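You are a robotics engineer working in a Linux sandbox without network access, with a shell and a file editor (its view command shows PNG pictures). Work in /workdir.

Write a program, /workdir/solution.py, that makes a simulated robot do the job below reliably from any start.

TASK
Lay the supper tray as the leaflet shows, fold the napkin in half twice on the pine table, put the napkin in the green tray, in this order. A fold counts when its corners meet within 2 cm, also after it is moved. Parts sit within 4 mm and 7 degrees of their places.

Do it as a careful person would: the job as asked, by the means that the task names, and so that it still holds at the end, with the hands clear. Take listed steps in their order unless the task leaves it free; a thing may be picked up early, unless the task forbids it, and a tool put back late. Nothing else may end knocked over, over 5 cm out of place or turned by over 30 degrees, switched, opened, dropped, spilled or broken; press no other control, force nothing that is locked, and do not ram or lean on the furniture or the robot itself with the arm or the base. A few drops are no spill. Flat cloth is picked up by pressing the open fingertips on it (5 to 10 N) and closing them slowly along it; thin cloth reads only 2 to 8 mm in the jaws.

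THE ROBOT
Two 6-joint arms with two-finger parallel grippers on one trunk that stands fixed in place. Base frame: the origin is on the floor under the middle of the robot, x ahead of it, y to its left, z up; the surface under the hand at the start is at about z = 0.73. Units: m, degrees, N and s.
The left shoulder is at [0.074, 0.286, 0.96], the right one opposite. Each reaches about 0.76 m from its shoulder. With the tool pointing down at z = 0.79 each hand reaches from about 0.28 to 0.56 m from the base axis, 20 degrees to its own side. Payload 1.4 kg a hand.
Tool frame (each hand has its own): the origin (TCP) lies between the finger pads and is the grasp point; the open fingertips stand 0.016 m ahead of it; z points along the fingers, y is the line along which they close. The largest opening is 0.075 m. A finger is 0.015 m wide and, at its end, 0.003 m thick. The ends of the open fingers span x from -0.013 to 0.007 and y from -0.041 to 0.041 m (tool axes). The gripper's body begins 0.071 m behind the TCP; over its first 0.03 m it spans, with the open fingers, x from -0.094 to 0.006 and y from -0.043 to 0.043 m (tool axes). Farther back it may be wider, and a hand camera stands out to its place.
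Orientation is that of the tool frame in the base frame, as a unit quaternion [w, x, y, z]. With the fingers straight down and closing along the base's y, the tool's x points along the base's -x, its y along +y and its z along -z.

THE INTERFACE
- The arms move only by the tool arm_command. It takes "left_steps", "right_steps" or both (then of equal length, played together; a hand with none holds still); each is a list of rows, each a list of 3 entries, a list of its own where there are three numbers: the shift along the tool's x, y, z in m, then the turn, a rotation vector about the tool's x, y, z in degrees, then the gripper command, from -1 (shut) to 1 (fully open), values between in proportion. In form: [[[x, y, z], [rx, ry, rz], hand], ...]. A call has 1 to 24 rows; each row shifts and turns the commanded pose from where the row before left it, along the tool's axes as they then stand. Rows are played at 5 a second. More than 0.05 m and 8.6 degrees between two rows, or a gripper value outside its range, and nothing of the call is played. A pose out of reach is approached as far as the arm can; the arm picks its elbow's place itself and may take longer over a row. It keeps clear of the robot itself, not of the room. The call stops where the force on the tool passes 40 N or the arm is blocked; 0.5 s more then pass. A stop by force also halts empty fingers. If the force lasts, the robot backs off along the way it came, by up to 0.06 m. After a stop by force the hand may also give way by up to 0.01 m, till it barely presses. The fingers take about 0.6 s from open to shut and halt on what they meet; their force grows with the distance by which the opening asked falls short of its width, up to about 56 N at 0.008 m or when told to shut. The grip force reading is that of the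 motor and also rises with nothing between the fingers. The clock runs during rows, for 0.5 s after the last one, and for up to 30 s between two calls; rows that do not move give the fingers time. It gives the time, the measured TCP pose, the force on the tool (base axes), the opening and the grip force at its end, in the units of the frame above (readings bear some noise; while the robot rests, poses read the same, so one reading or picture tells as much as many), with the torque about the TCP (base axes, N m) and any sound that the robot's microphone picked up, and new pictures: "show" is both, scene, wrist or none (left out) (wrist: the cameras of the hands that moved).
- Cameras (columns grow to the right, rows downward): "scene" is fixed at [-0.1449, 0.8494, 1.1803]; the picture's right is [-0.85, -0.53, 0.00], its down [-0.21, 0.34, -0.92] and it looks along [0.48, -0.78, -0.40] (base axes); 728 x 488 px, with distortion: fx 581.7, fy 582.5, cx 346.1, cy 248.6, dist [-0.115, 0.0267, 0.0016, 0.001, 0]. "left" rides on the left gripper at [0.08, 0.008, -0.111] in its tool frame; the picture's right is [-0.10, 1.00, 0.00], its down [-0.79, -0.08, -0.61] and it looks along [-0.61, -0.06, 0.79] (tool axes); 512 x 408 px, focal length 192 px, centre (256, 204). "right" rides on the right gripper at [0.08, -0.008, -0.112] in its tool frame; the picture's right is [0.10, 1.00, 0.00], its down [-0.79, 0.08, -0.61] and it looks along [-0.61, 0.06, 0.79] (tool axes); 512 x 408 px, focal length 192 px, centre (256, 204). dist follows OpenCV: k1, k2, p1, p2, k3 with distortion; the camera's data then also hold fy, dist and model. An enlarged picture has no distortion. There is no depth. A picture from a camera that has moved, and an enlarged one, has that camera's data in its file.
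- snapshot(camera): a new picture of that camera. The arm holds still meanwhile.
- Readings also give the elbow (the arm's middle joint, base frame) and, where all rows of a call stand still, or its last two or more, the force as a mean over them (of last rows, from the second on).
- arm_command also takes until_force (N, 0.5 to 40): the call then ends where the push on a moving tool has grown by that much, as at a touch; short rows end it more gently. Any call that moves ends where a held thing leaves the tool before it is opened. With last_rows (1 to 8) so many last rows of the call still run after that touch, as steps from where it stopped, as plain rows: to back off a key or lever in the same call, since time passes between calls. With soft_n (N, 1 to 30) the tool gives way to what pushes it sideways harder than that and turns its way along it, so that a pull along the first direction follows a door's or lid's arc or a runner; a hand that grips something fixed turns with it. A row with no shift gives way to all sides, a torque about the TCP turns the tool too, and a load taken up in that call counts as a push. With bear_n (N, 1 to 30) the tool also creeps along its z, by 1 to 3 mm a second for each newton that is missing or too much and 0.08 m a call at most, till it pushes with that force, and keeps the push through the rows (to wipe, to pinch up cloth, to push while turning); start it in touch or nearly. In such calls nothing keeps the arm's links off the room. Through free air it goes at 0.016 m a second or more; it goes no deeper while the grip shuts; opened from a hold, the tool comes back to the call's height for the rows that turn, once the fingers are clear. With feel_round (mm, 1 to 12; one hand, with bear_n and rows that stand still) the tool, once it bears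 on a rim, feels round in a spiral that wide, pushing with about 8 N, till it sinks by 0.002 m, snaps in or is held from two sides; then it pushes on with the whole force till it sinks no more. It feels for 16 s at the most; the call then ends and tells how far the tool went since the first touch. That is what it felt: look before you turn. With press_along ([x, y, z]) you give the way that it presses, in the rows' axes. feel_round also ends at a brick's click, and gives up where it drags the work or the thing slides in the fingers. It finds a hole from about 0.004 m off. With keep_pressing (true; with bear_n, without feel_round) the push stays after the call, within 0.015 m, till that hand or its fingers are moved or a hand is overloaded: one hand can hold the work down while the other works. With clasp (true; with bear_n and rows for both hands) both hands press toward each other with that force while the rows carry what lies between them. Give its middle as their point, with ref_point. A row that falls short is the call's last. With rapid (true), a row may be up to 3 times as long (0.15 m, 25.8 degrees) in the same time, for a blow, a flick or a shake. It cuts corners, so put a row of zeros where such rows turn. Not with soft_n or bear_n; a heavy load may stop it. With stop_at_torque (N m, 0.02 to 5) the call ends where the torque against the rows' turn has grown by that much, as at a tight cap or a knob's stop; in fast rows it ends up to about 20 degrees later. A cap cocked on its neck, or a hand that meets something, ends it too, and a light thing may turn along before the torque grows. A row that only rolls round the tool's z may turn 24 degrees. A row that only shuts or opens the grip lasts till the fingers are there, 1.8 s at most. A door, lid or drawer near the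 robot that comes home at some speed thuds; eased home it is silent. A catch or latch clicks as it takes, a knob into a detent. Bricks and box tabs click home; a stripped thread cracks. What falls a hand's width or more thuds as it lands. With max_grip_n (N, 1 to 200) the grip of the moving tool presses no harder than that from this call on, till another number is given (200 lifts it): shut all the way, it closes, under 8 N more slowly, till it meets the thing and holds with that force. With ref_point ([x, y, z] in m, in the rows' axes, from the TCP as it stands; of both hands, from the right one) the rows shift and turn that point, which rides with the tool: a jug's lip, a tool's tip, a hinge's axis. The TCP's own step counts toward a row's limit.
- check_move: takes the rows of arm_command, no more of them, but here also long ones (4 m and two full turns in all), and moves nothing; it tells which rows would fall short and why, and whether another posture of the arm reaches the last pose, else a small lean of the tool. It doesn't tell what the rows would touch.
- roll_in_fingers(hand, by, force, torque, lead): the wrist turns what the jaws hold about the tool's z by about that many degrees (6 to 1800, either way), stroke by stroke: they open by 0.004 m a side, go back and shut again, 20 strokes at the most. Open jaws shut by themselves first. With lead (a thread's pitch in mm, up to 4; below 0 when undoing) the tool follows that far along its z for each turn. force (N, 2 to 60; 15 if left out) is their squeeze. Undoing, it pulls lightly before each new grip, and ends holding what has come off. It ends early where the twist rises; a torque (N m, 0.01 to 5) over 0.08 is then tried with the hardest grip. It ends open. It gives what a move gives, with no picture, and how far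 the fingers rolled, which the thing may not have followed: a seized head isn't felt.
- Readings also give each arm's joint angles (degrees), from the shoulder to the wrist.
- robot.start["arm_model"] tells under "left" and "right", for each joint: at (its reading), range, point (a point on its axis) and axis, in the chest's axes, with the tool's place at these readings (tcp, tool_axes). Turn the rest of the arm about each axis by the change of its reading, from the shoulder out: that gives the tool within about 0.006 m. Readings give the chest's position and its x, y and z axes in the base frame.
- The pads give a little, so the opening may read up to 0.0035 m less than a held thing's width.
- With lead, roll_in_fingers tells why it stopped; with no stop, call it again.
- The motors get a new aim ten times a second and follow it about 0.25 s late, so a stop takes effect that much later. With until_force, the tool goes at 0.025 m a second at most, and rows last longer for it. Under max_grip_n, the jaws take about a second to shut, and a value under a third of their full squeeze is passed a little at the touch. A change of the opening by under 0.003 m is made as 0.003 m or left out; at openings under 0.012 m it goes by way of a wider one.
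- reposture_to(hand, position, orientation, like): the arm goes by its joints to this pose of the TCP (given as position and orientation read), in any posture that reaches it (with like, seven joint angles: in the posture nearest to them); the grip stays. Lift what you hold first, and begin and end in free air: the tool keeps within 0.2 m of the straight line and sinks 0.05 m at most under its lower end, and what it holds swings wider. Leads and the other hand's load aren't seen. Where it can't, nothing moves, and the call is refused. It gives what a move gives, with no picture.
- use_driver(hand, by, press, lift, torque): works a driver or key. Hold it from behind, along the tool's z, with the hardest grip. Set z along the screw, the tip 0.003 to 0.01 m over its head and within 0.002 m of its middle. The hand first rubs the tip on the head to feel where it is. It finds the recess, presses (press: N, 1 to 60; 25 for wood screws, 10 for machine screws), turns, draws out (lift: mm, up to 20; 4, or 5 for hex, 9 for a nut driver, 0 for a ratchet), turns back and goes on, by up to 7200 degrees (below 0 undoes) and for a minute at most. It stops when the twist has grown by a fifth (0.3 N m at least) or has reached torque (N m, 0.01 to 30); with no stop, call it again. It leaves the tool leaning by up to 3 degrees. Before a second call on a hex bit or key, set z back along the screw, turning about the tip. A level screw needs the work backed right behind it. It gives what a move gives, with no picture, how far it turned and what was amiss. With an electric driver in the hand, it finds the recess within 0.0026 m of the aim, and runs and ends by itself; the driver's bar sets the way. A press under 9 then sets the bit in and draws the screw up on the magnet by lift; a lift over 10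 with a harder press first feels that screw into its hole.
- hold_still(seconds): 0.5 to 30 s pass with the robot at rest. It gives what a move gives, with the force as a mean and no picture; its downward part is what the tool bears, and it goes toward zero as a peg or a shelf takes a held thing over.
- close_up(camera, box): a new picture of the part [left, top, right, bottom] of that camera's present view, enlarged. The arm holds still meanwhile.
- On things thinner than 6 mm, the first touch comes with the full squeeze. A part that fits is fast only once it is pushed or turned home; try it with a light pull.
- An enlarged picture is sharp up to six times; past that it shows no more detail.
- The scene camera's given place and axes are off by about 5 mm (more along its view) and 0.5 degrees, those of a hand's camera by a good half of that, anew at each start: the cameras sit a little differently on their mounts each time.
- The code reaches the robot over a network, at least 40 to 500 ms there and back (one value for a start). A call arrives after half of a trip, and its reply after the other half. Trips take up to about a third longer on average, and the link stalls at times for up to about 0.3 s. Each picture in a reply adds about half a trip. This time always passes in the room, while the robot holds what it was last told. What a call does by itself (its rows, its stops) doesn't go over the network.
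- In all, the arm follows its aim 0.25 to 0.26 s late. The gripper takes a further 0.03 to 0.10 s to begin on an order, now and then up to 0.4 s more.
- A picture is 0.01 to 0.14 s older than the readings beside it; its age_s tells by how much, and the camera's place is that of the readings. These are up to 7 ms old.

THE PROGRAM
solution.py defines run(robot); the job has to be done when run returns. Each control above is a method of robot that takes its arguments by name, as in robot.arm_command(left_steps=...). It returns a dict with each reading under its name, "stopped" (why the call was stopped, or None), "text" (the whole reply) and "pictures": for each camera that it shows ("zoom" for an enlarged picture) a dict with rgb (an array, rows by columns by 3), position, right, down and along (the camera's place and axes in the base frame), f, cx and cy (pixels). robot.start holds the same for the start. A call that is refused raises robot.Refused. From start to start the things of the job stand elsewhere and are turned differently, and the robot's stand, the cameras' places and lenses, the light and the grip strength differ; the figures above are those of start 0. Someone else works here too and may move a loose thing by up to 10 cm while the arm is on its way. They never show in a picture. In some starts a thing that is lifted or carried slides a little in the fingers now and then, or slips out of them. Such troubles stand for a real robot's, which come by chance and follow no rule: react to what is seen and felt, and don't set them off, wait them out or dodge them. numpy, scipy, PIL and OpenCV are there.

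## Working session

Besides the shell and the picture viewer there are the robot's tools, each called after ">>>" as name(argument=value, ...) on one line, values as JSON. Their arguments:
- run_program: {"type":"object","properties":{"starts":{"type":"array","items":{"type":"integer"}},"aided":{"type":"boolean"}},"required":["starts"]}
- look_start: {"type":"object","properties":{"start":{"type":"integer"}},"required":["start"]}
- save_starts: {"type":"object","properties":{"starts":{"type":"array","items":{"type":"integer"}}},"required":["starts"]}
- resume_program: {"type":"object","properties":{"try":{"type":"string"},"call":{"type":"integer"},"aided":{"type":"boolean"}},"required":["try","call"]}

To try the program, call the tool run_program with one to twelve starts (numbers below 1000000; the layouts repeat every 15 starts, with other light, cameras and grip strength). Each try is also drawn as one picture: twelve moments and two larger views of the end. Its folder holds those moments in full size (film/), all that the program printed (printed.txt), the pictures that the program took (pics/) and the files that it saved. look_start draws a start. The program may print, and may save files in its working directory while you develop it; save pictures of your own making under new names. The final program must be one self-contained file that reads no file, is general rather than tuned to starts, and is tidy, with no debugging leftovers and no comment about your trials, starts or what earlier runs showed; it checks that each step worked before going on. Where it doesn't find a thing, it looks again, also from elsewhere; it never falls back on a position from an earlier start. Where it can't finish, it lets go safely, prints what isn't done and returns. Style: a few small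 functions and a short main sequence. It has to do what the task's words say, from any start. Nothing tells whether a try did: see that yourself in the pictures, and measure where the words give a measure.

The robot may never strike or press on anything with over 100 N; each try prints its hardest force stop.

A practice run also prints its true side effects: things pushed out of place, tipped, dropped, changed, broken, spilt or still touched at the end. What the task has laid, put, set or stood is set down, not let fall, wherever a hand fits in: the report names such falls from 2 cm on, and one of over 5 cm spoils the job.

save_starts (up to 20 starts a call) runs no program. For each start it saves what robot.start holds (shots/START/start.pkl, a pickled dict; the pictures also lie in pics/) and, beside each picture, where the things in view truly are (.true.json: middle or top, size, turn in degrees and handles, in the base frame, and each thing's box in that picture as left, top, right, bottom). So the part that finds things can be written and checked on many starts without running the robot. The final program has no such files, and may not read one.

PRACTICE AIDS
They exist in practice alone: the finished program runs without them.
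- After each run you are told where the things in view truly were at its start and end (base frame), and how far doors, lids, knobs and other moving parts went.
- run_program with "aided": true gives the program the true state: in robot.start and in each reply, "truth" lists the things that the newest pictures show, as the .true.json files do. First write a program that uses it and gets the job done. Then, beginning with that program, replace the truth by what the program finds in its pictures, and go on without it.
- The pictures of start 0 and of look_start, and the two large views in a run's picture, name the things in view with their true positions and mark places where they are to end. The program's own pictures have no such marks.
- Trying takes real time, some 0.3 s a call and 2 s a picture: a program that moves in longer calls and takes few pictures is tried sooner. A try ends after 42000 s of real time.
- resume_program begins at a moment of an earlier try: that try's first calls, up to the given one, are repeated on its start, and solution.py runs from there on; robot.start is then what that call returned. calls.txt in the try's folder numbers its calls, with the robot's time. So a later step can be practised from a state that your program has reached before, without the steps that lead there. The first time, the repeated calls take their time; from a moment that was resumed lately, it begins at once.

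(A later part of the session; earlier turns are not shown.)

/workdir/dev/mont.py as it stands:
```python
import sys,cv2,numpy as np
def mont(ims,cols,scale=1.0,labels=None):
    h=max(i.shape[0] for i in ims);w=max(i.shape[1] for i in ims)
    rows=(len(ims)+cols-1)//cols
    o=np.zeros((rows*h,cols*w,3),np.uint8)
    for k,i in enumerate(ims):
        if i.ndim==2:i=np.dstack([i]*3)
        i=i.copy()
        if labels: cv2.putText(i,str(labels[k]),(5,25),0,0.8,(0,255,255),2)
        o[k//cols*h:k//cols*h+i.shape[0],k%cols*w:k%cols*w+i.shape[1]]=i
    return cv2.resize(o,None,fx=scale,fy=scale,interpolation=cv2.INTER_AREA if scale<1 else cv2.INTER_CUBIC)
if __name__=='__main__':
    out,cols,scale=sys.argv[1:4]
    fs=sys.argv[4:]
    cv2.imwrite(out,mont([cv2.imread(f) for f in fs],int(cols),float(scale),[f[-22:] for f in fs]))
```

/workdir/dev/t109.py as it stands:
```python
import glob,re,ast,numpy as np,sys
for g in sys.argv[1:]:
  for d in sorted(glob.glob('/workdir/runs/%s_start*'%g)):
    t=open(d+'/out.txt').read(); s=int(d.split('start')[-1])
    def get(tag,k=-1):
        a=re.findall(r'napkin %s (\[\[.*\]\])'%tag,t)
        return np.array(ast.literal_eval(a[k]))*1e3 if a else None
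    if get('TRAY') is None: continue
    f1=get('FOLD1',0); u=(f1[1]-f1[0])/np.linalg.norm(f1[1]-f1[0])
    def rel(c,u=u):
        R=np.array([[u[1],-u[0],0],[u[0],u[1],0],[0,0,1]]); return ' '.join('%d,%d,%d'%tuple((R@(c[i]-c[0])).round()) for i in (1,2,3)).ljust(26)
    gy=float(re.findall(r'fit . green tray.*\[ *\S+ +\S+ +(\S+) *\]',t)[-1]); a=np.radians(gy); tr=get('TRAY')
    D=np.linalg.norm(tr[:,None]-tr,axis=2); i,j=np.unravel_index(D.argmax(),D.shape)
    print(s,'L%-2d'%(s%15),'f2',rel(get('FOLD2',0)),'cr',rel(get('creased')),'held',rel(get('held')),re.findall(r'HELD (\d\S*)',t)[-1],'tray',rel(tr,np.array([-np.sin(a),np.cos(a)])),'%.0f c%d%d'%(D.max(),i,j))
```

```bash
cd /workdir/dev; python3 nap.py 100 | awk '/== 397/,/== 398/' | cut -c1-220; python3 nap.py 100 | awk '/== 400/,/== 401/' | cut -c1-220
```

```text
== 397 layout 7
  #213 gathered sides 290.0 294.0 top 0.746
      HELD [1.5, 1.9] [11.2, 9.1]
  #216 pinched  sides 285.0 281.0 top 0.747
  #221 FOLD1    c2-c1 [-4  5  0] c3-c0 [-5  6 -1] top 0.744
      NOTE ends [-141.    4.]
  #239 pressed  c0 [ 673 -300  732] c1[-48 319   0] c2[-50 323   0] c3[-5  6 -1] max 326 top 0.743
      NOTE end -4 1
      HELD [1.9] [6.3]
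  #250 scooped  c2-c1 [  8   2 -13] c3-c0 [-7  1 -1] top 0.745
      NOTE end -6 5
      HELD [2.2] [9.7]
  #263 scooped  c2-c1 [14  4 -3] c3-c0 [-10  -6   0] top 0.764
      NOTE end 0 27
  #267 down     c0 [ 673 -272  731] c1[-35  67  14] c2[-22  69   9] c3[-11  -2   0] max 76 top 0.78
      NOTE ends [-25. 149.]
  #270 wings    c0 [ 673 -272  731] c1[ -2 -25   0] c2[-1 -2  2] c3[-11  -2   0] max 25 top 0.763
  #278 FOLD2    c0 [ 673 -272  731] c1[ -2 -25   0] c2[-2 -3  2] c3[-11  -2   0] max 25 top 0.763
      NOTE ends [-164.    7.]
  #292 creased  c0 [ 672 -267  731] c1[ -1 -25   0] c2[ 0 -3  2] c3[-11  -2   0] max 25 top 0.76
  #297 drawn    c0 [ 667 -215  731] c1[ -2 -26   0] c2[ 0 -3  2] c3[-11  -2   0] max 26 top 0.76
      NOTE ends [-166.   13.]
      HELD 0.0
  #306 held     c0 [ 668 -226  731] c1[ -2 -25   0] c2[-1 -2  2] c3[-12  -2   0] max 25 top 0.759
      NOTE ends [-173.   10.]
      HELD 1.9
  #315 held     c0 [ 668 -233  731] c1[ -2 -26   0] c2[1 6 3] c3[-11  -2   0] max 32 top 0.759
  #327 carried  c0 [561 238 736] c1[ -4 -26   0] c2[2 6 3] c3[-10  -3   0] max 32 top 0.769
      NOTE inside 1.0 7203
  #334 TRAY     c0 [561 238 736] c1[ -4 -27   0] c2[2 5 3] c3[-10  -3   0] max 32 top 0.769
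== 398 layout 8
== 400 layout 10
  #217 gathered sides 286.0 292.0 top 0.746
      HELD [1.9, 1.5] [10.7, 12.6]
  #220 pinched  sides 287.0 282.0 top 0.751
  #225 FOLD1    c2-c1 [-1  7  0] c3-c0 [-1  7  0] top 0.746
      NOTE ends [-145.    2.]
  #243 pressed  c0 [ 665 -294  731] c1[-72 315   1] c2[-73 322   1] c3[-1  7  0] max 330 top 0.745
      NOTE end -2 1
      HELD [2.2] [12.5]
  #253 scooped  c2-c1 [ 0  4 -1] c3-c0 [-4  1 -1] top 0.758
      NOTE end 1 13
  #256 down     c0 [ 666 -277  732] c1[-30  74  20] c2[-32  80  22] c3[-5  2 -1] max 88 top 0.773
      NOTE ends [-34. 136.]
  #259 wings    c0 [ 669 -291  732] c1[  7 -27  -1] c2[  4 -10   1] c3[-5  2 -1] max 31 top 0.765
      NOTE ends [  2. 171.]
  #265 wings    c0 [ 669 -291  732] c1[  7 -27  -1] c2[  4 -10   1] c3[-5  2 -1] max 31 top 0.765
      NOTE ends [ -2. 169.]
  #271 wings    c0 [ 669 -291  732] c1[  7 -27  -1] c2[  4 -10   1] c3[-5  2 -1] max 31 top 0.764
      NOTE ends [ -1. 169.]
  #277 wings    c0 [ 669 -291  732] c1[  7 -27  -1] c2[  4 -10   1] c3[-5  2 -1] max 31 top 0.764
  #290 FOLD2    c0 [ 669 -291  732] c1[  7 -27  -1] c2[  4 -10   1] c3[-5  2 -1] max 31 top 0.764
      NOTE ends [-173.    4.]
  #303 creased  c0 [ 669 -289  732] c1[  6 -26  -1] c2[ 4 -9  1] c3[-4  3 -1] max 30 top 0.762
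  #308 drawn    c0 [ 661 -238  732] c1[  6 -26  -1] c2[ 4 -9  1] c3[-4  3 -1] max 30 top 0.762
      NOTE ends [-205.   11.]
      HELD 0.0
  #317 held     c0 [ 663 -242  732] c1[  6 -26  -1] c2[ 4 -9  1] c3[-4  2 -1] max 29 top 0.762
      NOTE ends [-216.   -1.]
      HELD 0.0
  #326 held     c0 [ 664 -263  732] c1[  6 -27  -1] c2[  4 -10   1] c3[-4  2 -1] max 30 top 0.762
      NOTE ends [-236.  -21.]
      Trying again: a pose is out of reach
  #333 FOLD2    c0 [ 664 -263  732] c1[  6 -27  -1] c2[  4 -10   1] c3[-4  2 -1] max 30 top 0.762
      NOTE ends [-177.   -1.]
  #346 creased  c0 [ 665 -261  732] c1[  5 -26  -1] c2[ 3 -9  1] c3[-5  2 -1] max 29 top 0.762
  #351 drawn    c0 [ 654 -214  732] c1[  4 -27  -1] c2[  2 -10   1] c3[-4  2 -1] max 30 top 0.762
      NOTE ends [-212.    7.]
      HELD 0.0
  #360 held     c0 [ 655 -221  732] c1[  4 -26  -1] c2[ 3 -9  1] c3[-4  2 -1] max 29 top 0.762
      NOTE ends [-221.   -6.]
      HELD 0.0
  #369 held     c0 [ 658 -240  732] c1[  4 -26  -1] c2[ 2 -9  1] c3[-4  2 -1] max 29 top 0.762
      NOTE ends [-241.  -23.]
      Trying again: a pose is out of reach
  #376 FOLD2    c0 [ 658 -240  732] c1[  4 -26  -1] c2[ 2 -9  1] c3[-4  2 -1] max 29 top 0.762
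      NOTE ends [-176.    0.]
  #389 creased  c0 [ 658 -238  732] c1[  4 -26  -1] c2[ 3 -8  1] c3[-4  3 -1] max 30 top 0.762
      NOTE ends [-198.   11.]
      HELD 1.5
  #398 held     c0 [ 659 -242  732] c1[  5 -26  -1] c2[ 3 -8  1] c3[-5  2 -1] max 29 top 0.762
      NOTE ends [-212.    3.]
      HELD 1.9
  #407 held     c0 [ 657 -258  732] c1[  6 -26  -1] c2[ 4 -8  1] c3[-4  2 -1] max 29 top 0.762
  #419 carried  c0 [492 136 736] c1[  4 -25   0] c2[ 2 -2  2] c3[-3 -2  0] max 25 top 0.769
      NOTE inside 1.0 6920
  #426 TRAY     c0 [492 136 736] c1[  4 -25   0] c2[ 3 -2  2] c3[-3 -2  0] max 25 top 0.765
== 401 layout 11
```

```bash
cd /workdir/dev; python3 nap.py 100 | awk '/== 399/,/== 400/' | cut -c1-220; cat show2.py; cat head.py
```

```text
== 399 layout 9
  #219 gathered sides 286.0 292.0 top 0.746
      HELD [1.8, 1.8] [12.3, 8.5]
  #222 pinched  sides 284.0 281.0 top 0.753
  #227 FOLD1    c2-c1 [-2  5  0] c3-c0 [-2  6 -1] top 0.745
      NOTE ends [-142.    4.]
  #245 pressed  c0 [ 676 -303  732] c1[-58 316   0] c2[-60 321   0] c3[-3  6 -1] max 326 top 0.744
      NOTE end -3 1
      HELD [2.6] [6.4]
  #256 scooped  c2-c1 [-2  2  0] c3-c0 [-4  4 -1] top 0.75
      NOTE end -3 11
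  #260 down     c0 [ 675 -294  732] c1[-46  86  16] c2[-45  84   7] c3[-5  6 -1] max 98 top 0.768
      NOTE ends [-12. 159.]
  #263 wings    c0 [ 675 -294  731] c1[ 2 -5  1] c2[0 4 3] c3[-5  6  0] max 13 top 0.753
  #271 FOLD2    c0 [ 675 -293  732] c1[ 3 -6  0] c2[0 4 2] c3[-4  6 -1] max 13 top 0.753
      NOTE ends [-156.    4.]
  #284 creased  c0 [ 675 -290  731] c1[2 0 1] c2[0 9 3] c3[-4  6  0] max 9 top 0.754
  #289 drawn    c0 [ 665 -238  731] c1[2 0 2] c2[ 0 11  3] c3[-4  5  0] max 11 top 0.756
      NOTE ends [-157.   14.]
      HELD 2.2
  #298 held     c0 [ 665 -238  731] c1[2 0 2] c2[ 0 12  3] c3[-4  5  0] max 12 top 0.758
  #310 carried  c0 [528 225 737] c1[2 2 0] c2[ 2 13  1] c3[-3  8 -1] max 13 top 0.77
      NOTE inside 1.0 6911
  #317 TRAY     c0 [528 225 737] c1[2 2 0] c2[ 2 12  1] c3[-3  8 -1] max 12 top 0.758
== 400 layout 10
import sys,pickle,cv2
from mont import mont
# show2.py cols scale run:i,j,a-b[cam] ...
ims=[];lab=[]
for a in sys.argv[3:]:
    run,idx=a.split(':'); log=pickle.load(open('/workdir/runs/'+run.replace('_','_start')+'/log.pkl','rb'))
    for t in idx.split(','):
        cam=t[-1] if t[-1].isalpha() else ''; t=t.rstrip('lrs'); lo,hi=(t.split('-')*2)[:2]
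        for i in range(int(lo),min(int(hi)+1,len(log))):
            for c,p in (log[i][2].get('pictures') or {}).items():
                c=log[i][1].get('camera',c)
                if cam and c[0]!=cam: continue
                im=p['rgb']; im=(cv2.imdecode(im,1) if im.ndim==1 else im)[...,::-1]
                f=min(512/im.shape[1],408/im.shape[0])
                if f<1: im=cv2.resize(im,None,fx=f,fy=f,interpolation=cv2.INTER_AREA)
                ims.append(im);lab.append(f'{run.split("_")[1]}:{i}{c[0]}')
cv2.imwrite('/workdir/dev/m1.jpg',mont(ims,int(sys.argv[1]),float(sys.argv[2]),lab))


# ================================================================ dev harness
import sys, pickle, time, traceback, base64, zlib
np.set_printoptions(linewidth=200, suppress=True, precision=4)
A = np.array
class Rec:
    def __init__(s, robot):
        s.r = robot; s.start = robot.start; s.Refused = robot.Refused; s.log = [('start', {}, robot.start, None)]; s.last = dict(robot.start); s.arms = []; s.T = {}; s.note(robot.start); s.extra = {}; s.t0 = time.time()
    def note(s, r):
        st = [t for t in r.get('truth') or [] if t['name'] == 'long chopstick']
        if st: s.T['sticks'] = st
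        for t in r.get('truth') or []: s.T[t['name']] = t
    def state(s):
        if not s.arms: return None
        e = s.arms[0].estimate
        return pickle.dumps((e.__dict__, [{k: v for k, v in a.__dict__.items() if k not in ('robot', 'estimate', 'chain')} for a in s.arms], s.extra))
    def __getattr__(s, n):
        def f(**k):
            st = s.state()
            if time.time() - s.t0 > 2700: raise RuntimeError('wall time')
            r = getattr(s.r, n)(**k); s.last.update(r); s.note(r)
            q = dict(r); q['pictures'] = {c: {**p, 'rgb': cv2.imencode('.jpg', p['rgb'], [cv2.IMWRITE_JPEG_QUALITY, 94, cv2.IMWRITE_JPEG_SAMPLING_FACTOR, cv2.IMWRITE_JPEG_SAMPLING_FACTOR_444])[1].ravel()} for c, p in (r.get('pictures') or {}).items()}
            s.log.append((n, k, q, st))
            o = {a: b for a, b in k.items() if not a.endswith('_steps') and b != 'none'}
            if 't' in r and n != 'snapshot':
                print('#%d t=%.1f' % (len(s.log) - 1, r['t']), o or '', r.get('stopped') or '', *['%s%d %s F%s o=%.1f g=%.0f' % (h[0], len(k[h + '_steps']), np.round(r[h + '_position'], 3), r[h + '_force'], r[h + '_opening'] * 1e3, r[h + '_grip_force']) for h in HANDS if h + '_steps' in k])
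            elif n == 'check_move': 'fall short' in r['text'] and print('#%d' % (len(s.log) - 1), r['text'][:110])
            else: print('#%d' % (len(s.log) - 1), n, o)
            return r
        return f
REC = [None]
def TRACE(kind, *a):
    if kind == 'fit':
        view, name, mean, points, pixels, found, matched, res = a
        d = difference(view.arm.tool(), view.arm.tool(mean=mean)); e = view.arm.estimate
        print('   fit', view.arm.hand[0], name, len(found), int(found.sum()), int(matched), round(float(np.median(abs(res))), 2), 'arm', np.round(d[:3] * 1e3, 1), np.round(np.degrees(d[3:]), 1), 'at', np.round(e.get(name, mean)[:3], 4), np.round(np.degrees(e.get(name, mean)[3:]), 1))
    elif kind == 'final':
        for n in PLACES: print('FINAL', end=''); TRACE('error', a[0], n)
        print()
    elif kind == 'picture0': a[0].robot.snapshot(camera=a[0].hand)
    elif kind == 'arms': REC[0].arms = a[0]
    elif kind == 'picture': a[0].robot.snapshot(camera=a[0].hand); TRACE('error', *a)
    elif kind == 'error':
        arm, n = a; e = arm.estimate; T = REC[0].T
        if 'supper tray' not in T: return
        tr = T['supper tray']; W = np.linalg.inv(flat_pose(*tr['centre'][:2], TABLE, tr['yaw'] + 90)); L = np.linalg.inv(e.where('tray')) @ e.where(n)
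        h = VESSELS[n].height / 2 if n in VESSELS else 0; c = apply(L, [0, 0, h])
        t = T[n] if n in VESSELS else min(T['sticks'], key=lambda t: np.linalg.norm(apply(W, t['centre']) - c))
        print('   ERR', n, 'est-true', np.round((c - apply(W, t['centre'])) * 1e3, 1), 'true-place', np.round((apply(W, t['centre']) - PLACES[n] - UP * h) * 1e3, 1), 'tilt', round(lean_of(L), 1), t.get('tilt'), 'yaw', round(yaw_of(L[:3, 0]), 1), t.get('yaw'))
    elif kind == 'drift': print('   drift', a[0], *['%s%s' % ((d[:3] * 1e3).round(1), np.degrees(d[3:]).round(1)) for d in (difference(g, m.tool()) for m, g in a[1].items())])
    elif kind == 'tips': a[0].robot.close_up(camera=a[0].hand, box=[126, 70, 386, 278])
    elif kind == 'napkin':
        t = REC[0].T.get('napkin')
        if t: print('  napkin', a[0], t['own_corners'], t['top_z'], t['lies_open'])
    elif kind == 'corners':
        t = REC[0].T.get('napkin'); print('   corners', (a[0][:, :2] * 1e3).round().astype(int).tolist(), *[(np.array(x) * 1).tolist() for x in a[1:]])
        if t: print('  napkin seen', t['own_corners'], t['top_z'], t['lies_open'])
    elif kind == 'caught':
        T = REC[0].T
        if 'napkin' in T: g = T['green tray']; print('   NOTE caught', np.round(apply(np.linalg.inv(flat_pose(*g['centre'][:2], TABLE, g['yaw'] + 90)), T['napkin']['own_corners'][2]) * 1e3), g['centre'], g['yaw'], g.get('tilt'))
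    elif kind == 'scene': scene_zoom(*a)
    elif kind == 'truth':
        for n in a:
            t = REC[0].T.get(n)
            for t in (t if isinstance(t, list) else [t] if t else []): print('   TRUTH', n, {k: v for k, v in t.items() if k not in ('name', 'box', 'size', 'corners')})
    else: print('  ', kind, *a)
def scene_zoom(p, w):
    r = REC[0]; c = r.start['pictures']['scene']; d = A(p) - c['position']
    x, y = d @ c['right'] / (d @ c['along']), d @ c['down'] / (d @ c['along']); s = 1 + c['dist'][0] * (x * x + y * y)
    u = A([c['f'] * x * s + c['cx'], c['f'] * y * s + c['cy']]); h = w * c['f'] / np.linalg.norm(d); H, W = c['rgb'].shape[:2]
    try: r.close_up(camera='scene', box=[int(max(0, u[0] - h)), int(max(0, u[1] - h * .67)), int(min(W, u[0] + h)), int(min(H, u[1] + h * .67))])
    except r.Refused as e: print(e)
def resume(rec):
    now = rec.start; k = min(BLOBS, key=lambda k: np.linalg.norm(np.r_[now['left_position'], now['right_position']] - BLOBS[k][0]))
    start, state, T = pickle.loads(zlib.decompress(base64.b64decode(BLOBS[k][1]))); rec.start = start; rec.T = {**T, **rec.T}; rec.log[0] = ('start', {}, {**start, 'truth': list(T.values())}, None)
    e, arms_state, rec.extra = pickle.loads(state); est = Estimate(); arms = [Arm(rec, h, est) for h in HANDS]; est.__dict__.update(e)
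    for a, d in zip(arms, arms_state): a.__dict__.update(d); a.aim = a.reading; a.load = 0; a.asked = a.opening * (a.opening > .009)
    rec.arms = arms
    return arms, k
_run = globals().get('run')
def run(robot):
    sys.stdout = open('out.txt', 'w', buffering=1)
    rec = REC[0] = Rec(robot); t0 = time.time(); c0 = time.process_time()
    try: (globals().get('main') or _run)(rec)
    except Exception: traceback.print_exc(file=sys.stdout)
    finally: pickle.dump(rec.log, open('log.pkl', 'wb')); print('wall', time.time() - t0, 'cpu', time.process_time() - c0)
```

```bash
cd /workdir/dev; python3 show2.py 4 0.9 100_400:244-262 && cp m1.jpg m2.jpg; python3 show2.py 4 0.8 100_397:240-272; grep -n "#2[4-5][0-9]\|#26[0-9]\|NOTE\|napkin" ../runs/100_start400/out.txt | sed -n '/#243/,/#266/p' | cut -c1-200
```

```text
560:#243 t=320.3   r5 [ 0.459 -0.04   0.785] F[3.1, 2.0, -1.4] o=39.4 g=0
561:  napkin pressed [[0.665, -0.294, 0.731], [0.593, 0.021, 0.732], [0.592, 0.028, 0.732], [0.664, -0.287, 0.731]] 0.745 0.54
563:#244 t=322.5 {'show': 'wrist'}  r7 [ 0.522 -0.013  0.792] F[2.4, 0.1, 0.7] o=51.5 g=0
565:   NOTE end -2 1
566:#245 t=323.8 {'max_grip_n': 200}  r2 [ 0.513 -0.017  0.761] F[-2.5, -1.5, 0.6] o=51.5 g=0
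567:   NOTE above [-5. -2. -5.]
568:#246 t=325.7   r6 [ 0.519 -0.012  0.745] F[-3.2, -3.1, 5.6] o=51.5 g=0
570:#247 close_up {'camera': 'right', 'box': [126, 70, 386, 278]}
571:#248 t=328.1   r7 [ 0.522 -0.019  0.745] F[0.7, 2.3, 6.3] o=21.7 g=0
573:#249 t=329.8   r4 [ 0.523 -0.019  0.751] F[0.8, 1.1, 0.4] o=21.7 g=0
574:#250 close_up {'camera': 'right', 'box': [126, 70, 386, 278]}
575:#251 t=331.9   r3 [ 0.525 -0.019  0.755] F[0.1, -0.3, 0.2] o=2.2 g=43
577:#252 close_up {'camera': 'right', 'box': [126, 70, 386, 278]}
578:#253 snapshot {'camera': 'right'}
579:  napkin scooped [[0.665, -0.276, 0.732], [0.572, 0.03, 0.732], [0.572, 0.034, 0.731], [0.661, -0.275, 0.731]] 0.758 0.5
580:#254 snapshot {'camera': 'right'}
586:#255 t=338.4 {'show': 'wrist'}  r24 [ 0.574 -0.223  0.791] F[-0.8, -0.9, -0.1] o=2.2 g=43
587:   NOTE end 1 13
590:#256 t=340.3   r5 [ 0.588 -0.251  0.767] F[-0.6, -1.0, 0.6] o=2.2 g=43
591:  napkin down [[0.666, -0.277, 0.732], [0.636, -0.203, 0.752], [0.634, -0.197, 0.754], [0.661, -0.275, 0.731]] 0.773 0.26
593:#257 t=341.8   r3 [ 0.582 -0.253  0.753] F[-2.5, 0.1, 0.4] o=16.4 g=0
596:#258 t=344.5   r10 [ 0.592 -0.307  0.792] F[0.3, -0.1, -0.2] o=16.4 g=0
598:#259 t=346.5 {'show': 'wrist'}  r6 [ 0.572 -0.249  0.828] F[0.5, 0.4, -0.9] o=16.4 g=0
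599:   NOTE ends [-34. 136.]
600:   NOTE gaps [-8. 24.]
601:  napkin wings [[0.669, -0.291, 0.732], [0.676, -0.318, 0.731], [0.673, -0.301, 0.733], [0.664, -0.289, 0.731]] 0.765 0.27
603:#260 t=348.1   r3 [ 0.592 -0.212  0.804] F[-2.3, -0.3, 0.1] o=0.0 g=42
604:#261 t=349.8   r5 [ 0.596 -0.211  0.759] F[-0.9, -0.5, -0.2] o=0.0 g=42
605:#262 t=350.9   r2 [ 0.594 -0.215  0.748] F[-0.7, 0.9, 0.7] o=0.0 g=41
607:#263 t=356.4   r24 [ 0.639 -0.328  0.763] F[4.4, -0.6, -1.5] o=0.0 g=42
608:#264 t=357.9   r4 [ 0.638 -0.328  0.793] F[0.3, 0.3, -0.6] o=0.0 g=42
610:#265 t=359.8 {'show': 'wrist'}  r6 [ 0.578 -0.284  0.829] F[0.6, 0.0, -0.6] o=16.1 g=0
611:   NOTE ends [  2. 171.]
612:   NOTE gaps [16. 24.]
613:  napkin wings [[0.669, -0.291, 0.732], [0.676, -0.318, 0.731], [0.673, -0.301, 0.733], [0.664, -0.289, 0.731]] 0.765 0.27
615:#266 t=361.4   r3 [ 0.592 -0.21   0.806] F[-4.0, -1.7, -0.5] o=0.0 g=45
```

View /workdir/dev/m2.jpg

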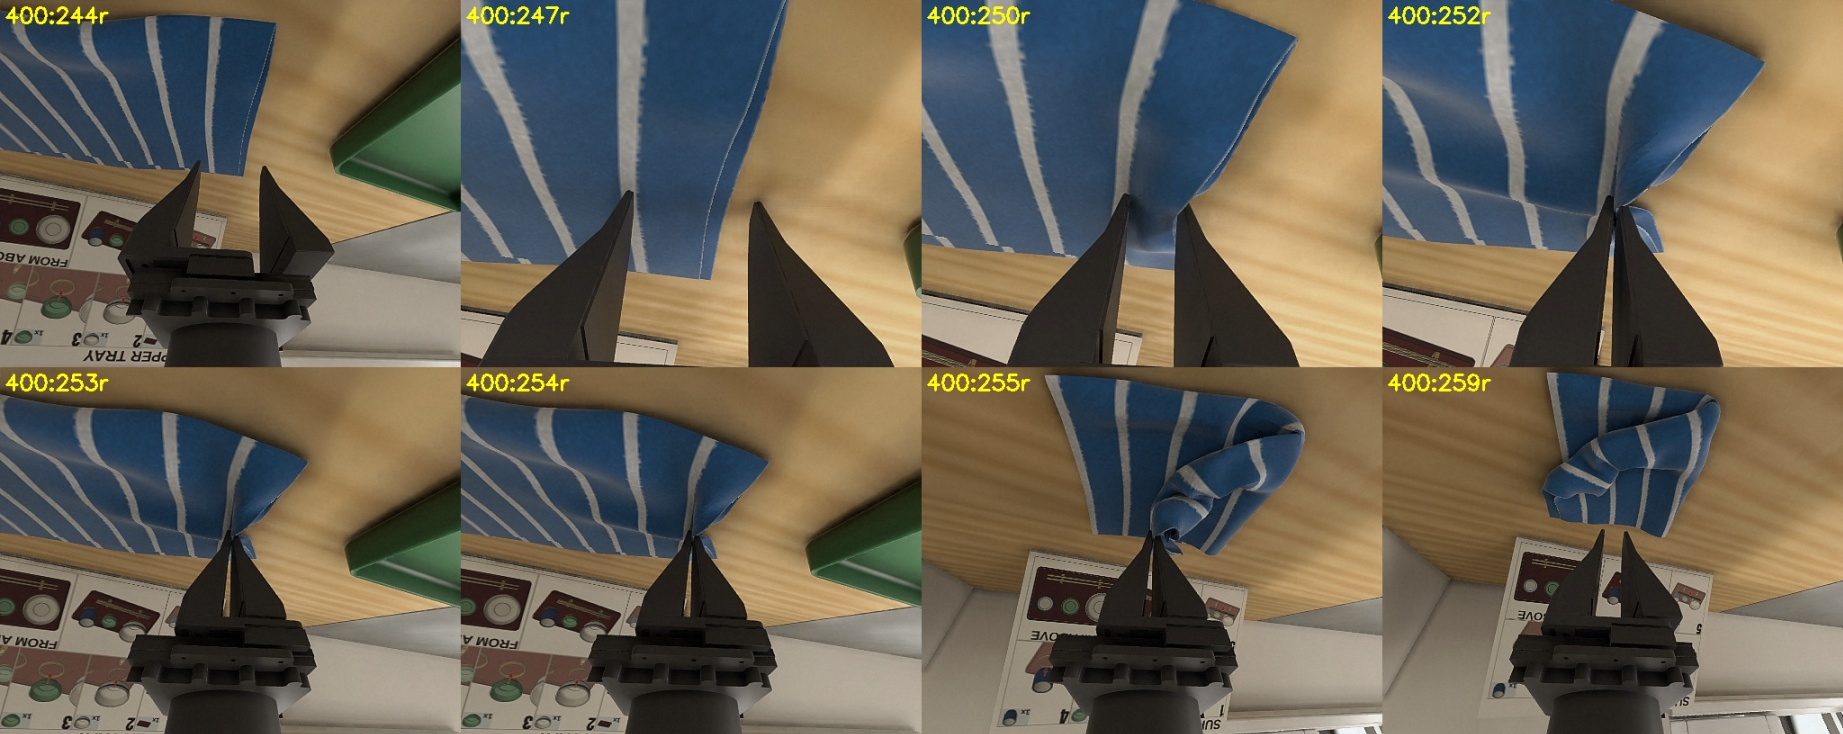

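View /workdir/dev/m1.jpg

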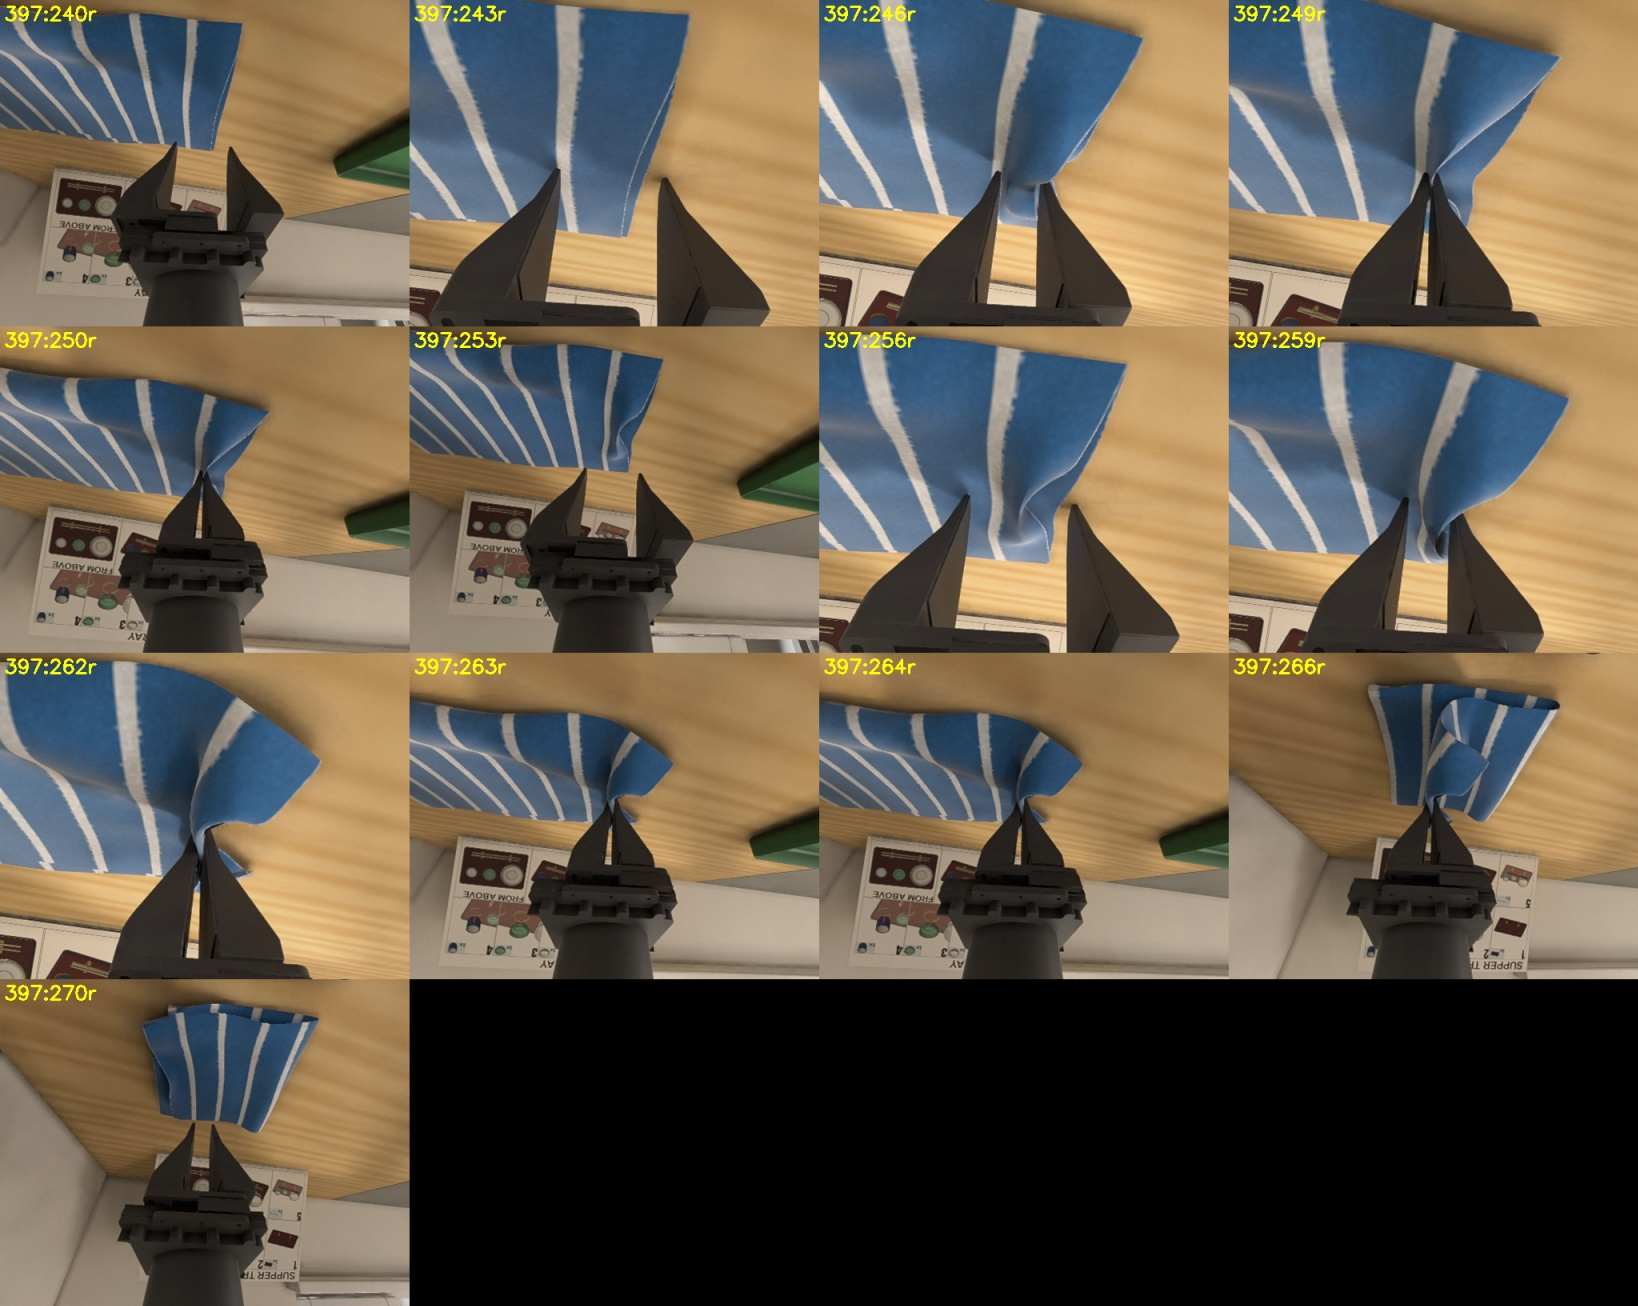

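```bash
cd /workdir/dev; for r in 076 079 089 098 099; do echo "-- $r"; python3 t109.py $r | awk '{n=$(NF-1); if (n+0>=18 || NF<10) print}' | cut -c1-150; done; for r in 079 089 098 099 100; do for d in ../runs/${r}_*; do n=$(grep -c "napkin scooped" $d/out.txt); u=$(grep -c "NOTE unjam" $d/out.txt); w=$(grep -c "napkin wings" $d/out.txt); if [ "$n" != 1 -o "$u" != 0 -o "$w" != 1 ]; then echo $(basename $d) scoops $n unjam $u wings $w; fi; done; done
```

```text
-- 076
264 L9  f2 12,0,0 10,11,2 -3,12,0     cr 10,4,0 11,20,2 -4,12,0     held 9,6,0 11,24,2 -4,12,0      2.5 tray 9,7,1 11,23,2 -4,10,0      26 c02
265 L10 f2 2,-5,0 9,15,3 1,8,0        cr 2,-1,0 10,20,4 1,8,0       held 1,0,0 10,23,3 1,8,0        2.4 tray 2,3,1 10,21,4 1,8,0        24 c02
275 L5  f2 9,2,0 3,13,4 -3,8,0        cr 8,4,1 5,15,3 -3,7,0        held 8,5,1 7,20,2 -3,8,0        2.0 tray 8,6,0 8,20,1 -3,6,-1       21 c02
-- 079
295 L10 f2 -4,-3,0 -8,9,7 -6,16,0     cr -4,1,1 -8,15,3 -6,16,0     held -6,2,1 -9,17,3 -6,16,0     2.2 tray -5,2,1 -8,16,3 -7,14,0     18 c02
309 L9  f2 -4,-4,2 -11,14,21 -7,7,0   cr -3,-2,2 -11,16,21 -6,7,0   held -3,0,2 -10,22,22 -6,8,0    2.5 tray -4,0,1 -11,20,20 -7,6,-1   30 c02
319 L4  f2 -1,0,3 -11,15,18 -11,6,-1  cr -2,2,2 -13,17,18 -12,6,-1  held -2,2,2 -13,19,18 -11,6,-1  2.2 tray -1,4,1 -11,18,13 -11,7,-1  25 c02
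334 L4  f2 -4,-5,0 -7,12,4 -6,7,-1    cr -5,-3,0 -8,15,4 -7,6,-1    held -5,-3,1 -7,14,4 -6,6,-1    2.2 tray -3,0,1 -5,18,9 -7,9,0      20 c02
-- 089
336 L6  f2 7,-27,0 -1,-25,1 -3,9,0    cr 8,-26,0 0,-23,1 -4,9,0     held 7,-27,0 0,-23,1 -4,8,0     2.1 tray 9,-26,-1 2,-22,0 -5,9,-1   37 c13
338 L8  f2 -6,-5,1 -6,13,4 -11,-7,0   cr -4,-3,1 -2,15,3 -10,-6,0   held -4,-3,1 0,19,3 -10,-5,0    2.0 tray -1,1,1 4,27,3 -12,-2,0     34 c23
-- 098
347 L2  f2 -10,-10,-1 -20,2,2 -12,2,-1 cr -9,-8,0 -19,3,2 -11,2,-1   held -9,-8,0 -19,4,2 -11,0,-1   2.2 tray -10,-12,0 -18,0,3 -12,-3,0 18 c02
348 L3  f2 -3,0,1 -23,0,2 -5,15,0     cr -2,4,1 -13,11,3 -4,16,0    held -2,4,1 -14,11,2 -4,16,0    2.4 tray -3,4,1 -14,11,2 -4,14,0    18 c02
-- 099
383 L8  f2 -1,-27,0 -1,-6,3 -28,-30,0 cr -3,-27,0 5,3,1 -28,-28,0   held -3,-28,0 5,2,1 -28,-29,0   7.4 tray -3,-28,0 9,9,0 -29,-21,0   47 c23
389 L14 f2 -2,-8,1 -21,1,8 -7,12,0    cr 0,-1,1 -17,7,9 -7,12,0     held 0,0,1 -17,8,8 -7,12,0      2.2 tray 1,5,2 -16,10,3 -7,11,0     19 c02
079_start290 scoops 0 unjam 0 wings 0
079_start299 scoops 1 unjam 0 wings 4
079_start304 scoops 3 unjam 0 wings 1
079_start310 scoops 0 unjam 0 wings 0
089_start336 scoops 5 unjam 0 wings 1
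089_start338 scoops 3 unjam 0 wings 1
089_start344 scoops 2 unjam 0 wings 1
098_start347 scoops 2 unjam 1 wings 1
098_start349 scoops 1 unjam 1 wings 4
098_start379 scoops 1 unjam 0 wings 2
099_start382 scoops 0 unjam 0 wings 0
099_start383 scoops 1 unjam 1 wings 3
099_start390 scoops 0 unjam 0 wings 0
100_start397 scoops 2 unjam 0 wings 1
100_start400 scoops 1 unjam 0 wings 4
```

```bash
cd /workdir; cat src/h_touch.py; cat dev/off.py; cat dev/x.sh; sed -n '/^def from_above/,/^def best_match/p' src/c_seeing.py; grep -n "def cloth_points" -A14 src/i_napkin.py
```

```text
# ---------------------------------------------------------------- touching the cloth

STIFFNESS = np.array([80, 80, 80, 11, 10, 10])    # of the joints, in N m for each radian


def tip(arm):
    return apply(arm.tool(), (0, 0, TIP))


def bearing(arm, target, force, torque=0.0):
    """The command under which the fingertips, held up at this pose, press straight down with that force."""
    joints = arm.joints_for(target)[0]
    jacobian = arm.chain.forward(joints + arm.estimate.get(arm.hand)[:6])[1]
    torques = jacobian.T @ np.r_[-force * UP, torque + np.cross(TIP * target[:3, 2], -force * UP)]
    return arm.chain.forward(joints + torques / STIFFNESS)[0]


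def stroke(plans, **options):
    """Lead each arm through its rows of (pose, opening, downward force)."""
    for arm, plan in plans.items():
        for target, _, _ in plan:
            arm.check_reach(target)
    for arm, plan in plans.items():
        arm.load = max(arm.load, *(force for _, _, force in plan))
    reply = play({arm: [(bearing(arm, target, force), opening) for target, opening, force in plan]
                  for arm, plan in plans.items()}, **options)
    if reply["stopped"]:
        raise Failed(f"a stroke was stopped: {reply['stopped']}")
    for arm, plan in plans.items():
        arm.load = plan[-1][2]
    return reply


def feel_height(arm, height):
    """Take in that the fingertips rest this high above the table."""
    def residuals(mean):
        return (apply(arm.tool(mean=mean), (0, 0, TIP))[2:] - TABLE - height) / 0.0006
    arm.estimate.update(residuals, [arm.hand, arm.slack], 12)


def ease_of(arm, target, opening):
    """1 where the joints and the hand's body have room to spare at this pose, 0 or less where they have none."""
    hand = hand_points(opening)
    body = apply(target, hand[hand[:, 2] < -0.03])
    gap = min(clearance(arm.estimate, body), box_gaps(arm.estimate, body, BOXES).min(), body[:, 2].min() - TABLE)
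    return min(arm.room(target) / 22, gap / 0.01, 1)


def easiest(arm, choices, opening):
    """Of these choices of fingertip points and tool axes, the first that is reached about as easily as any."""
    merits = []
    for points, axes in choices:
        merits.append(min(ease_of(arm, tips_at(point, axes), opening) for point in points))
        if merits[-1] == 1:
            break
    TRACE("reaching", arm.hand, i := int(np.argmax(np.array(merits) >= 0.75 * max(merits))), round(merits[i], 2))  # DEV
    if max(merits) < 0.1:
        raise Failed("the napkin is out of reach")
    return next(choice for choice, merit in zip(choices, merits) if merit >= 0.75 * max(merits))


def reaching(arm, points, choices, opening):
    """Which of these tool axes suit all the points."""
    return easiest(arm, [(points, axes) for axes in choices], opening)[1]


def hover(targets, opening):
    """Bring the hands above these poses; what each sees from there."""
    roomy = all(arm.room(shifted(target, 0.07 * UP)) > 0 for arm, target in targets.items())
    reply = move({arm: [shifted(target, height * UP) for height in [0.07] * roomy + [HOVER]]
                  for arm, target in targets.items()}, opening=opening, show="wrist")
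    return {arm: look(arm, reply) for arm in targets}


def press(targets, force):
    """Set the fingertips down at these poses and let them bear on the table."""
    above = {arm: shifted(target, 0.022 * UP) for arm, target in targets.items()}
    for _ in range(3):
        move({arm: [above[arm]] for arm in targets}, step=0.02, max_grip_n=200)
        TRACE("NOTE above", *[np.round(difference(above[arm], arm.tool())[:3] * 1e3) for arm in targets])  # DEV
        if max(np.linalg.norm(difference(arm.tool(), above[arm])[:3]) for arm in targets) < 0.009:
            break
    else:
        raise Failed("a hand does not follow its commands")
    stages = list(zip((0.012, 0.005, 0, 0, 0, 0), np.array([0, 0, 0, 1, 2, 3]) * force / 3))
    stroke({arm: [(shifted(target, height * UP), arm.asked, load) for height, load in stages]
            for arm, target in targets.items()})
    TRACE("drift", "press", targets)  # DEV


def ease_off(targets, *heights):
    """Take the load off the fingertips, which press at these poses, and raise them."""
    TRACE("drift", "ease", targets)  # DEV
    stroke({arm: [(target, arm.asked, arm.load / 2)]
            + [(shifted(target, height * UP), arm.asked, 0) for height in (0, *heights)]
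            for arm, target in targets.items()})


def shut(arms, height, **options):
    """Shut the jaws on the gathered cloth, with the fingertips clear of the table so that they draw no more in."""
    if max(abs(tip(arm)[2] - TABLE - height) for arm in arms) > 0.0015:
        steer({arm: shifted(arm.tool(), (TABLE + height - tip(arm)[2]) * UP) for arm in arms})
    reply = grip(arms, 0.0, 3, **options)
    TRACE("HELD", [round(a.opening * 1e3, 1) for a in arms], [float(round((tip(a)[2] - TABLE) * 1e3, 1)) for a in arms])  # DEV
    return reply


def check_held(arms):
    if min(arm.opening for arm in arms) < 0.0004:
        raise Failed("the napkin is not in the fingers")


"""offline helpers: exec the sources, draw fits"""
import glob,pickle,sys,time,json
from mont import mont
SHOWN=[];VERB=[True]
def TRACE(kind,*a):
    if kind=='fit':
        view,name,mean,points,pixels,found,matched,res=a
        TRACE.last=(name,len(found),int(found.sum()),int(matched),round(float(np.median(abs(res))),2))
        if VERB[0]: print('   fit',*TRACE.last)
        if not hasattr(view,'im'): view.im=cv2.resize(np.uint8(np.clip(view.rgb[...,::-1],0,255)),None,fx=2,fy=2,interpolation=cv2.INTER_CUBIC); SHOWN.append(view.im)
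        u=view.pixels(apply(view.arm.estimate.where(name,mean),points),view.camera(mean))
        for p,q,f in zip(u,pixels,found):
            cv2.circle(view.im,tuple(np.int32(p*2+1).tolist()),2 if view.f<250 else 5,(255,255,0) if f else (255,0,255),-1)
            if f: cv2.circle(view.im,tuple(np.int32(q*2+1).tolist()),1,(0,0,255),-1)
    elif VERB[0]: print('  ',kind,*a)
for f in sorted(glob.glob('/workdir/src/*.py')): exec(compile(open(f).read(),f,'exec'))
np.set_printoptions(linewidth=200,suppress=True,precision=4)
A=np.array
def load(run):
    log=pickle.load(open('/workdir/runs/'+run+'/log.pkl','rb'))
    for l in log:
        for p in (l[2].get('pictures') or {}).values():
            if p['rgb'].ndim==1: p['rgb']=cv2.imdecode(p['rgb'],1)
    return log
def arm_str(a):
    e=a.estimate.get(a.hand); return ' '.join(str(np.round(v,1)) for v in(np.degrees(e[:6]),e[6:9]*1e3,e[9:12]*1e3,e[12:15]*1e3,np.degrees(e[15:])))
class Replay:
    class Refused(Exception): pass
    def __init__(s,log): s.log=log; s.i=0; s.start=log[0][2]
    def __getattr__(s,n):
        def f(**k):
            s.i+=1; assert s.log[s.i][0]==n,(s.i,n,s.log[s.i][0]); return s.log[s.i][2]
        return f
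def at_call(log,i):
    """arms in the state before call i, then having read its reply"""
    e,st,extra=pickle.loads(log[i][3]); est=Estimate(); r=Replay(log); r.i=i; arms={h:Arm(r,h,est) for h in HANDS}; est.__dict__.update(e)
    for a,d in zip(arms.values(),st):
        a.__dict__.update(d)
        if a.hand+'_position' in log[i][2]: a.read(log[i][2])
    return arms
def view_at(log,i,h=None):
    arms=at_call(log,i); h=log[i][1].get('camera',h); P=log[i][2]['pictures']
    return View(arms[h],P.get('zoom') or P[h])
def truth_at(log,i):
    T={}
    for l in log[:i+1]:
        st=[t for t in l[2].get('truth') or [] if t['name']=='long chopstick']
        if st: T['sticks']=st
        for t in l[2].get('truth') or []: T[t['name']]=t
    return T
#!/bin/bash
# x.sh exp.py 'V-dict' states...
echo "V = $2" > /workdir/dev/v.py; e=$1; shift; shift; python3 /workdir/dev/build.py $e+v.py "$@"
def from_above(view, z=TABLE):
    """The colour masks laid on the level plane at z; under "seen", where the view reaches."""
    pixels = view.pixels(np.dstack([GRID, np.full(GRID.shape[:2], z)]))
    seen = sample(view.open_pixels(), pixels) > 0.99
    masks = {name: seen & (sample(mask, pixels) > 0.5) for name, mask in view.colours().items()}
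    masks["cloth"] &= sample(unhidden(view, "napkin"), pixels) > 0.99
    return {"seen": seen, "rgb": sample(view.rgb, pixels), **masks}


def stencil(outlines, yaw, margin):
    """Grid masks of some convex outlines turned by yaw, and of a band round them."""
    size = int((np.linalg.norm(np.concatenate(outlines), axis=1).max() + margin) / CELL) + 2
    inside = np.zeros((2 * size + 1, 2 * size + 1), np.uint8)
    for outline in outlines:
        cells = outline[:, :2] @ flat_pose(0, 0, 0, yaw)[:2, :2].T / CELL + size
        cv2.fillConvexPoly(inside, np.int32(cells[:, ::-1].round()), 1)
    distance = cv2.distanceTransform(1 - inside, cv2.DIST_L2, 3) * CELL
    return np.float32(inside), np.float32((distance > 0.4 * margin) & (distance < margin))


def best_match(mask, around, seen, outlines, yaws=(0,), margin=0.02):
7:def cloth_points(masks, frame):
8-    """The points that the napkin covers, in a frame that lies on it or near it."""
9-    blue = ndimage.binary_opening(masks["cloth"])
10-    patches = ndimage.label(ndimage.binary_dilation(blue, iterations=5))[0]
11-    nearness = np.exp(-np.sum((GRID[blue] - frame[:2, 3]) ** 2, axis=1) / 0.25 ** 2) * (masks["blue"][blue] + 0.25)
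12-    if nearness.sum() < 100:
13-        raise Failed("the napkin is not in sight")
14-    weights = np.bincount(patches[blue], nearness)
15-    blue &= (weights > 0.3 * weights.max())[patches]
16-    striped = ndimage.binary_dilation(blue, np.ones((1, 9))) & (masks["cloth"] | masks["white"])
17-    return (GRID[striped] - frame[:2, 3]) @ frame[:2, :2]
18-
19-
20-def expect_napkin(arms, near):
21-    arms[0].estimate.reset("napkin", near, [0.1] * 3)
```

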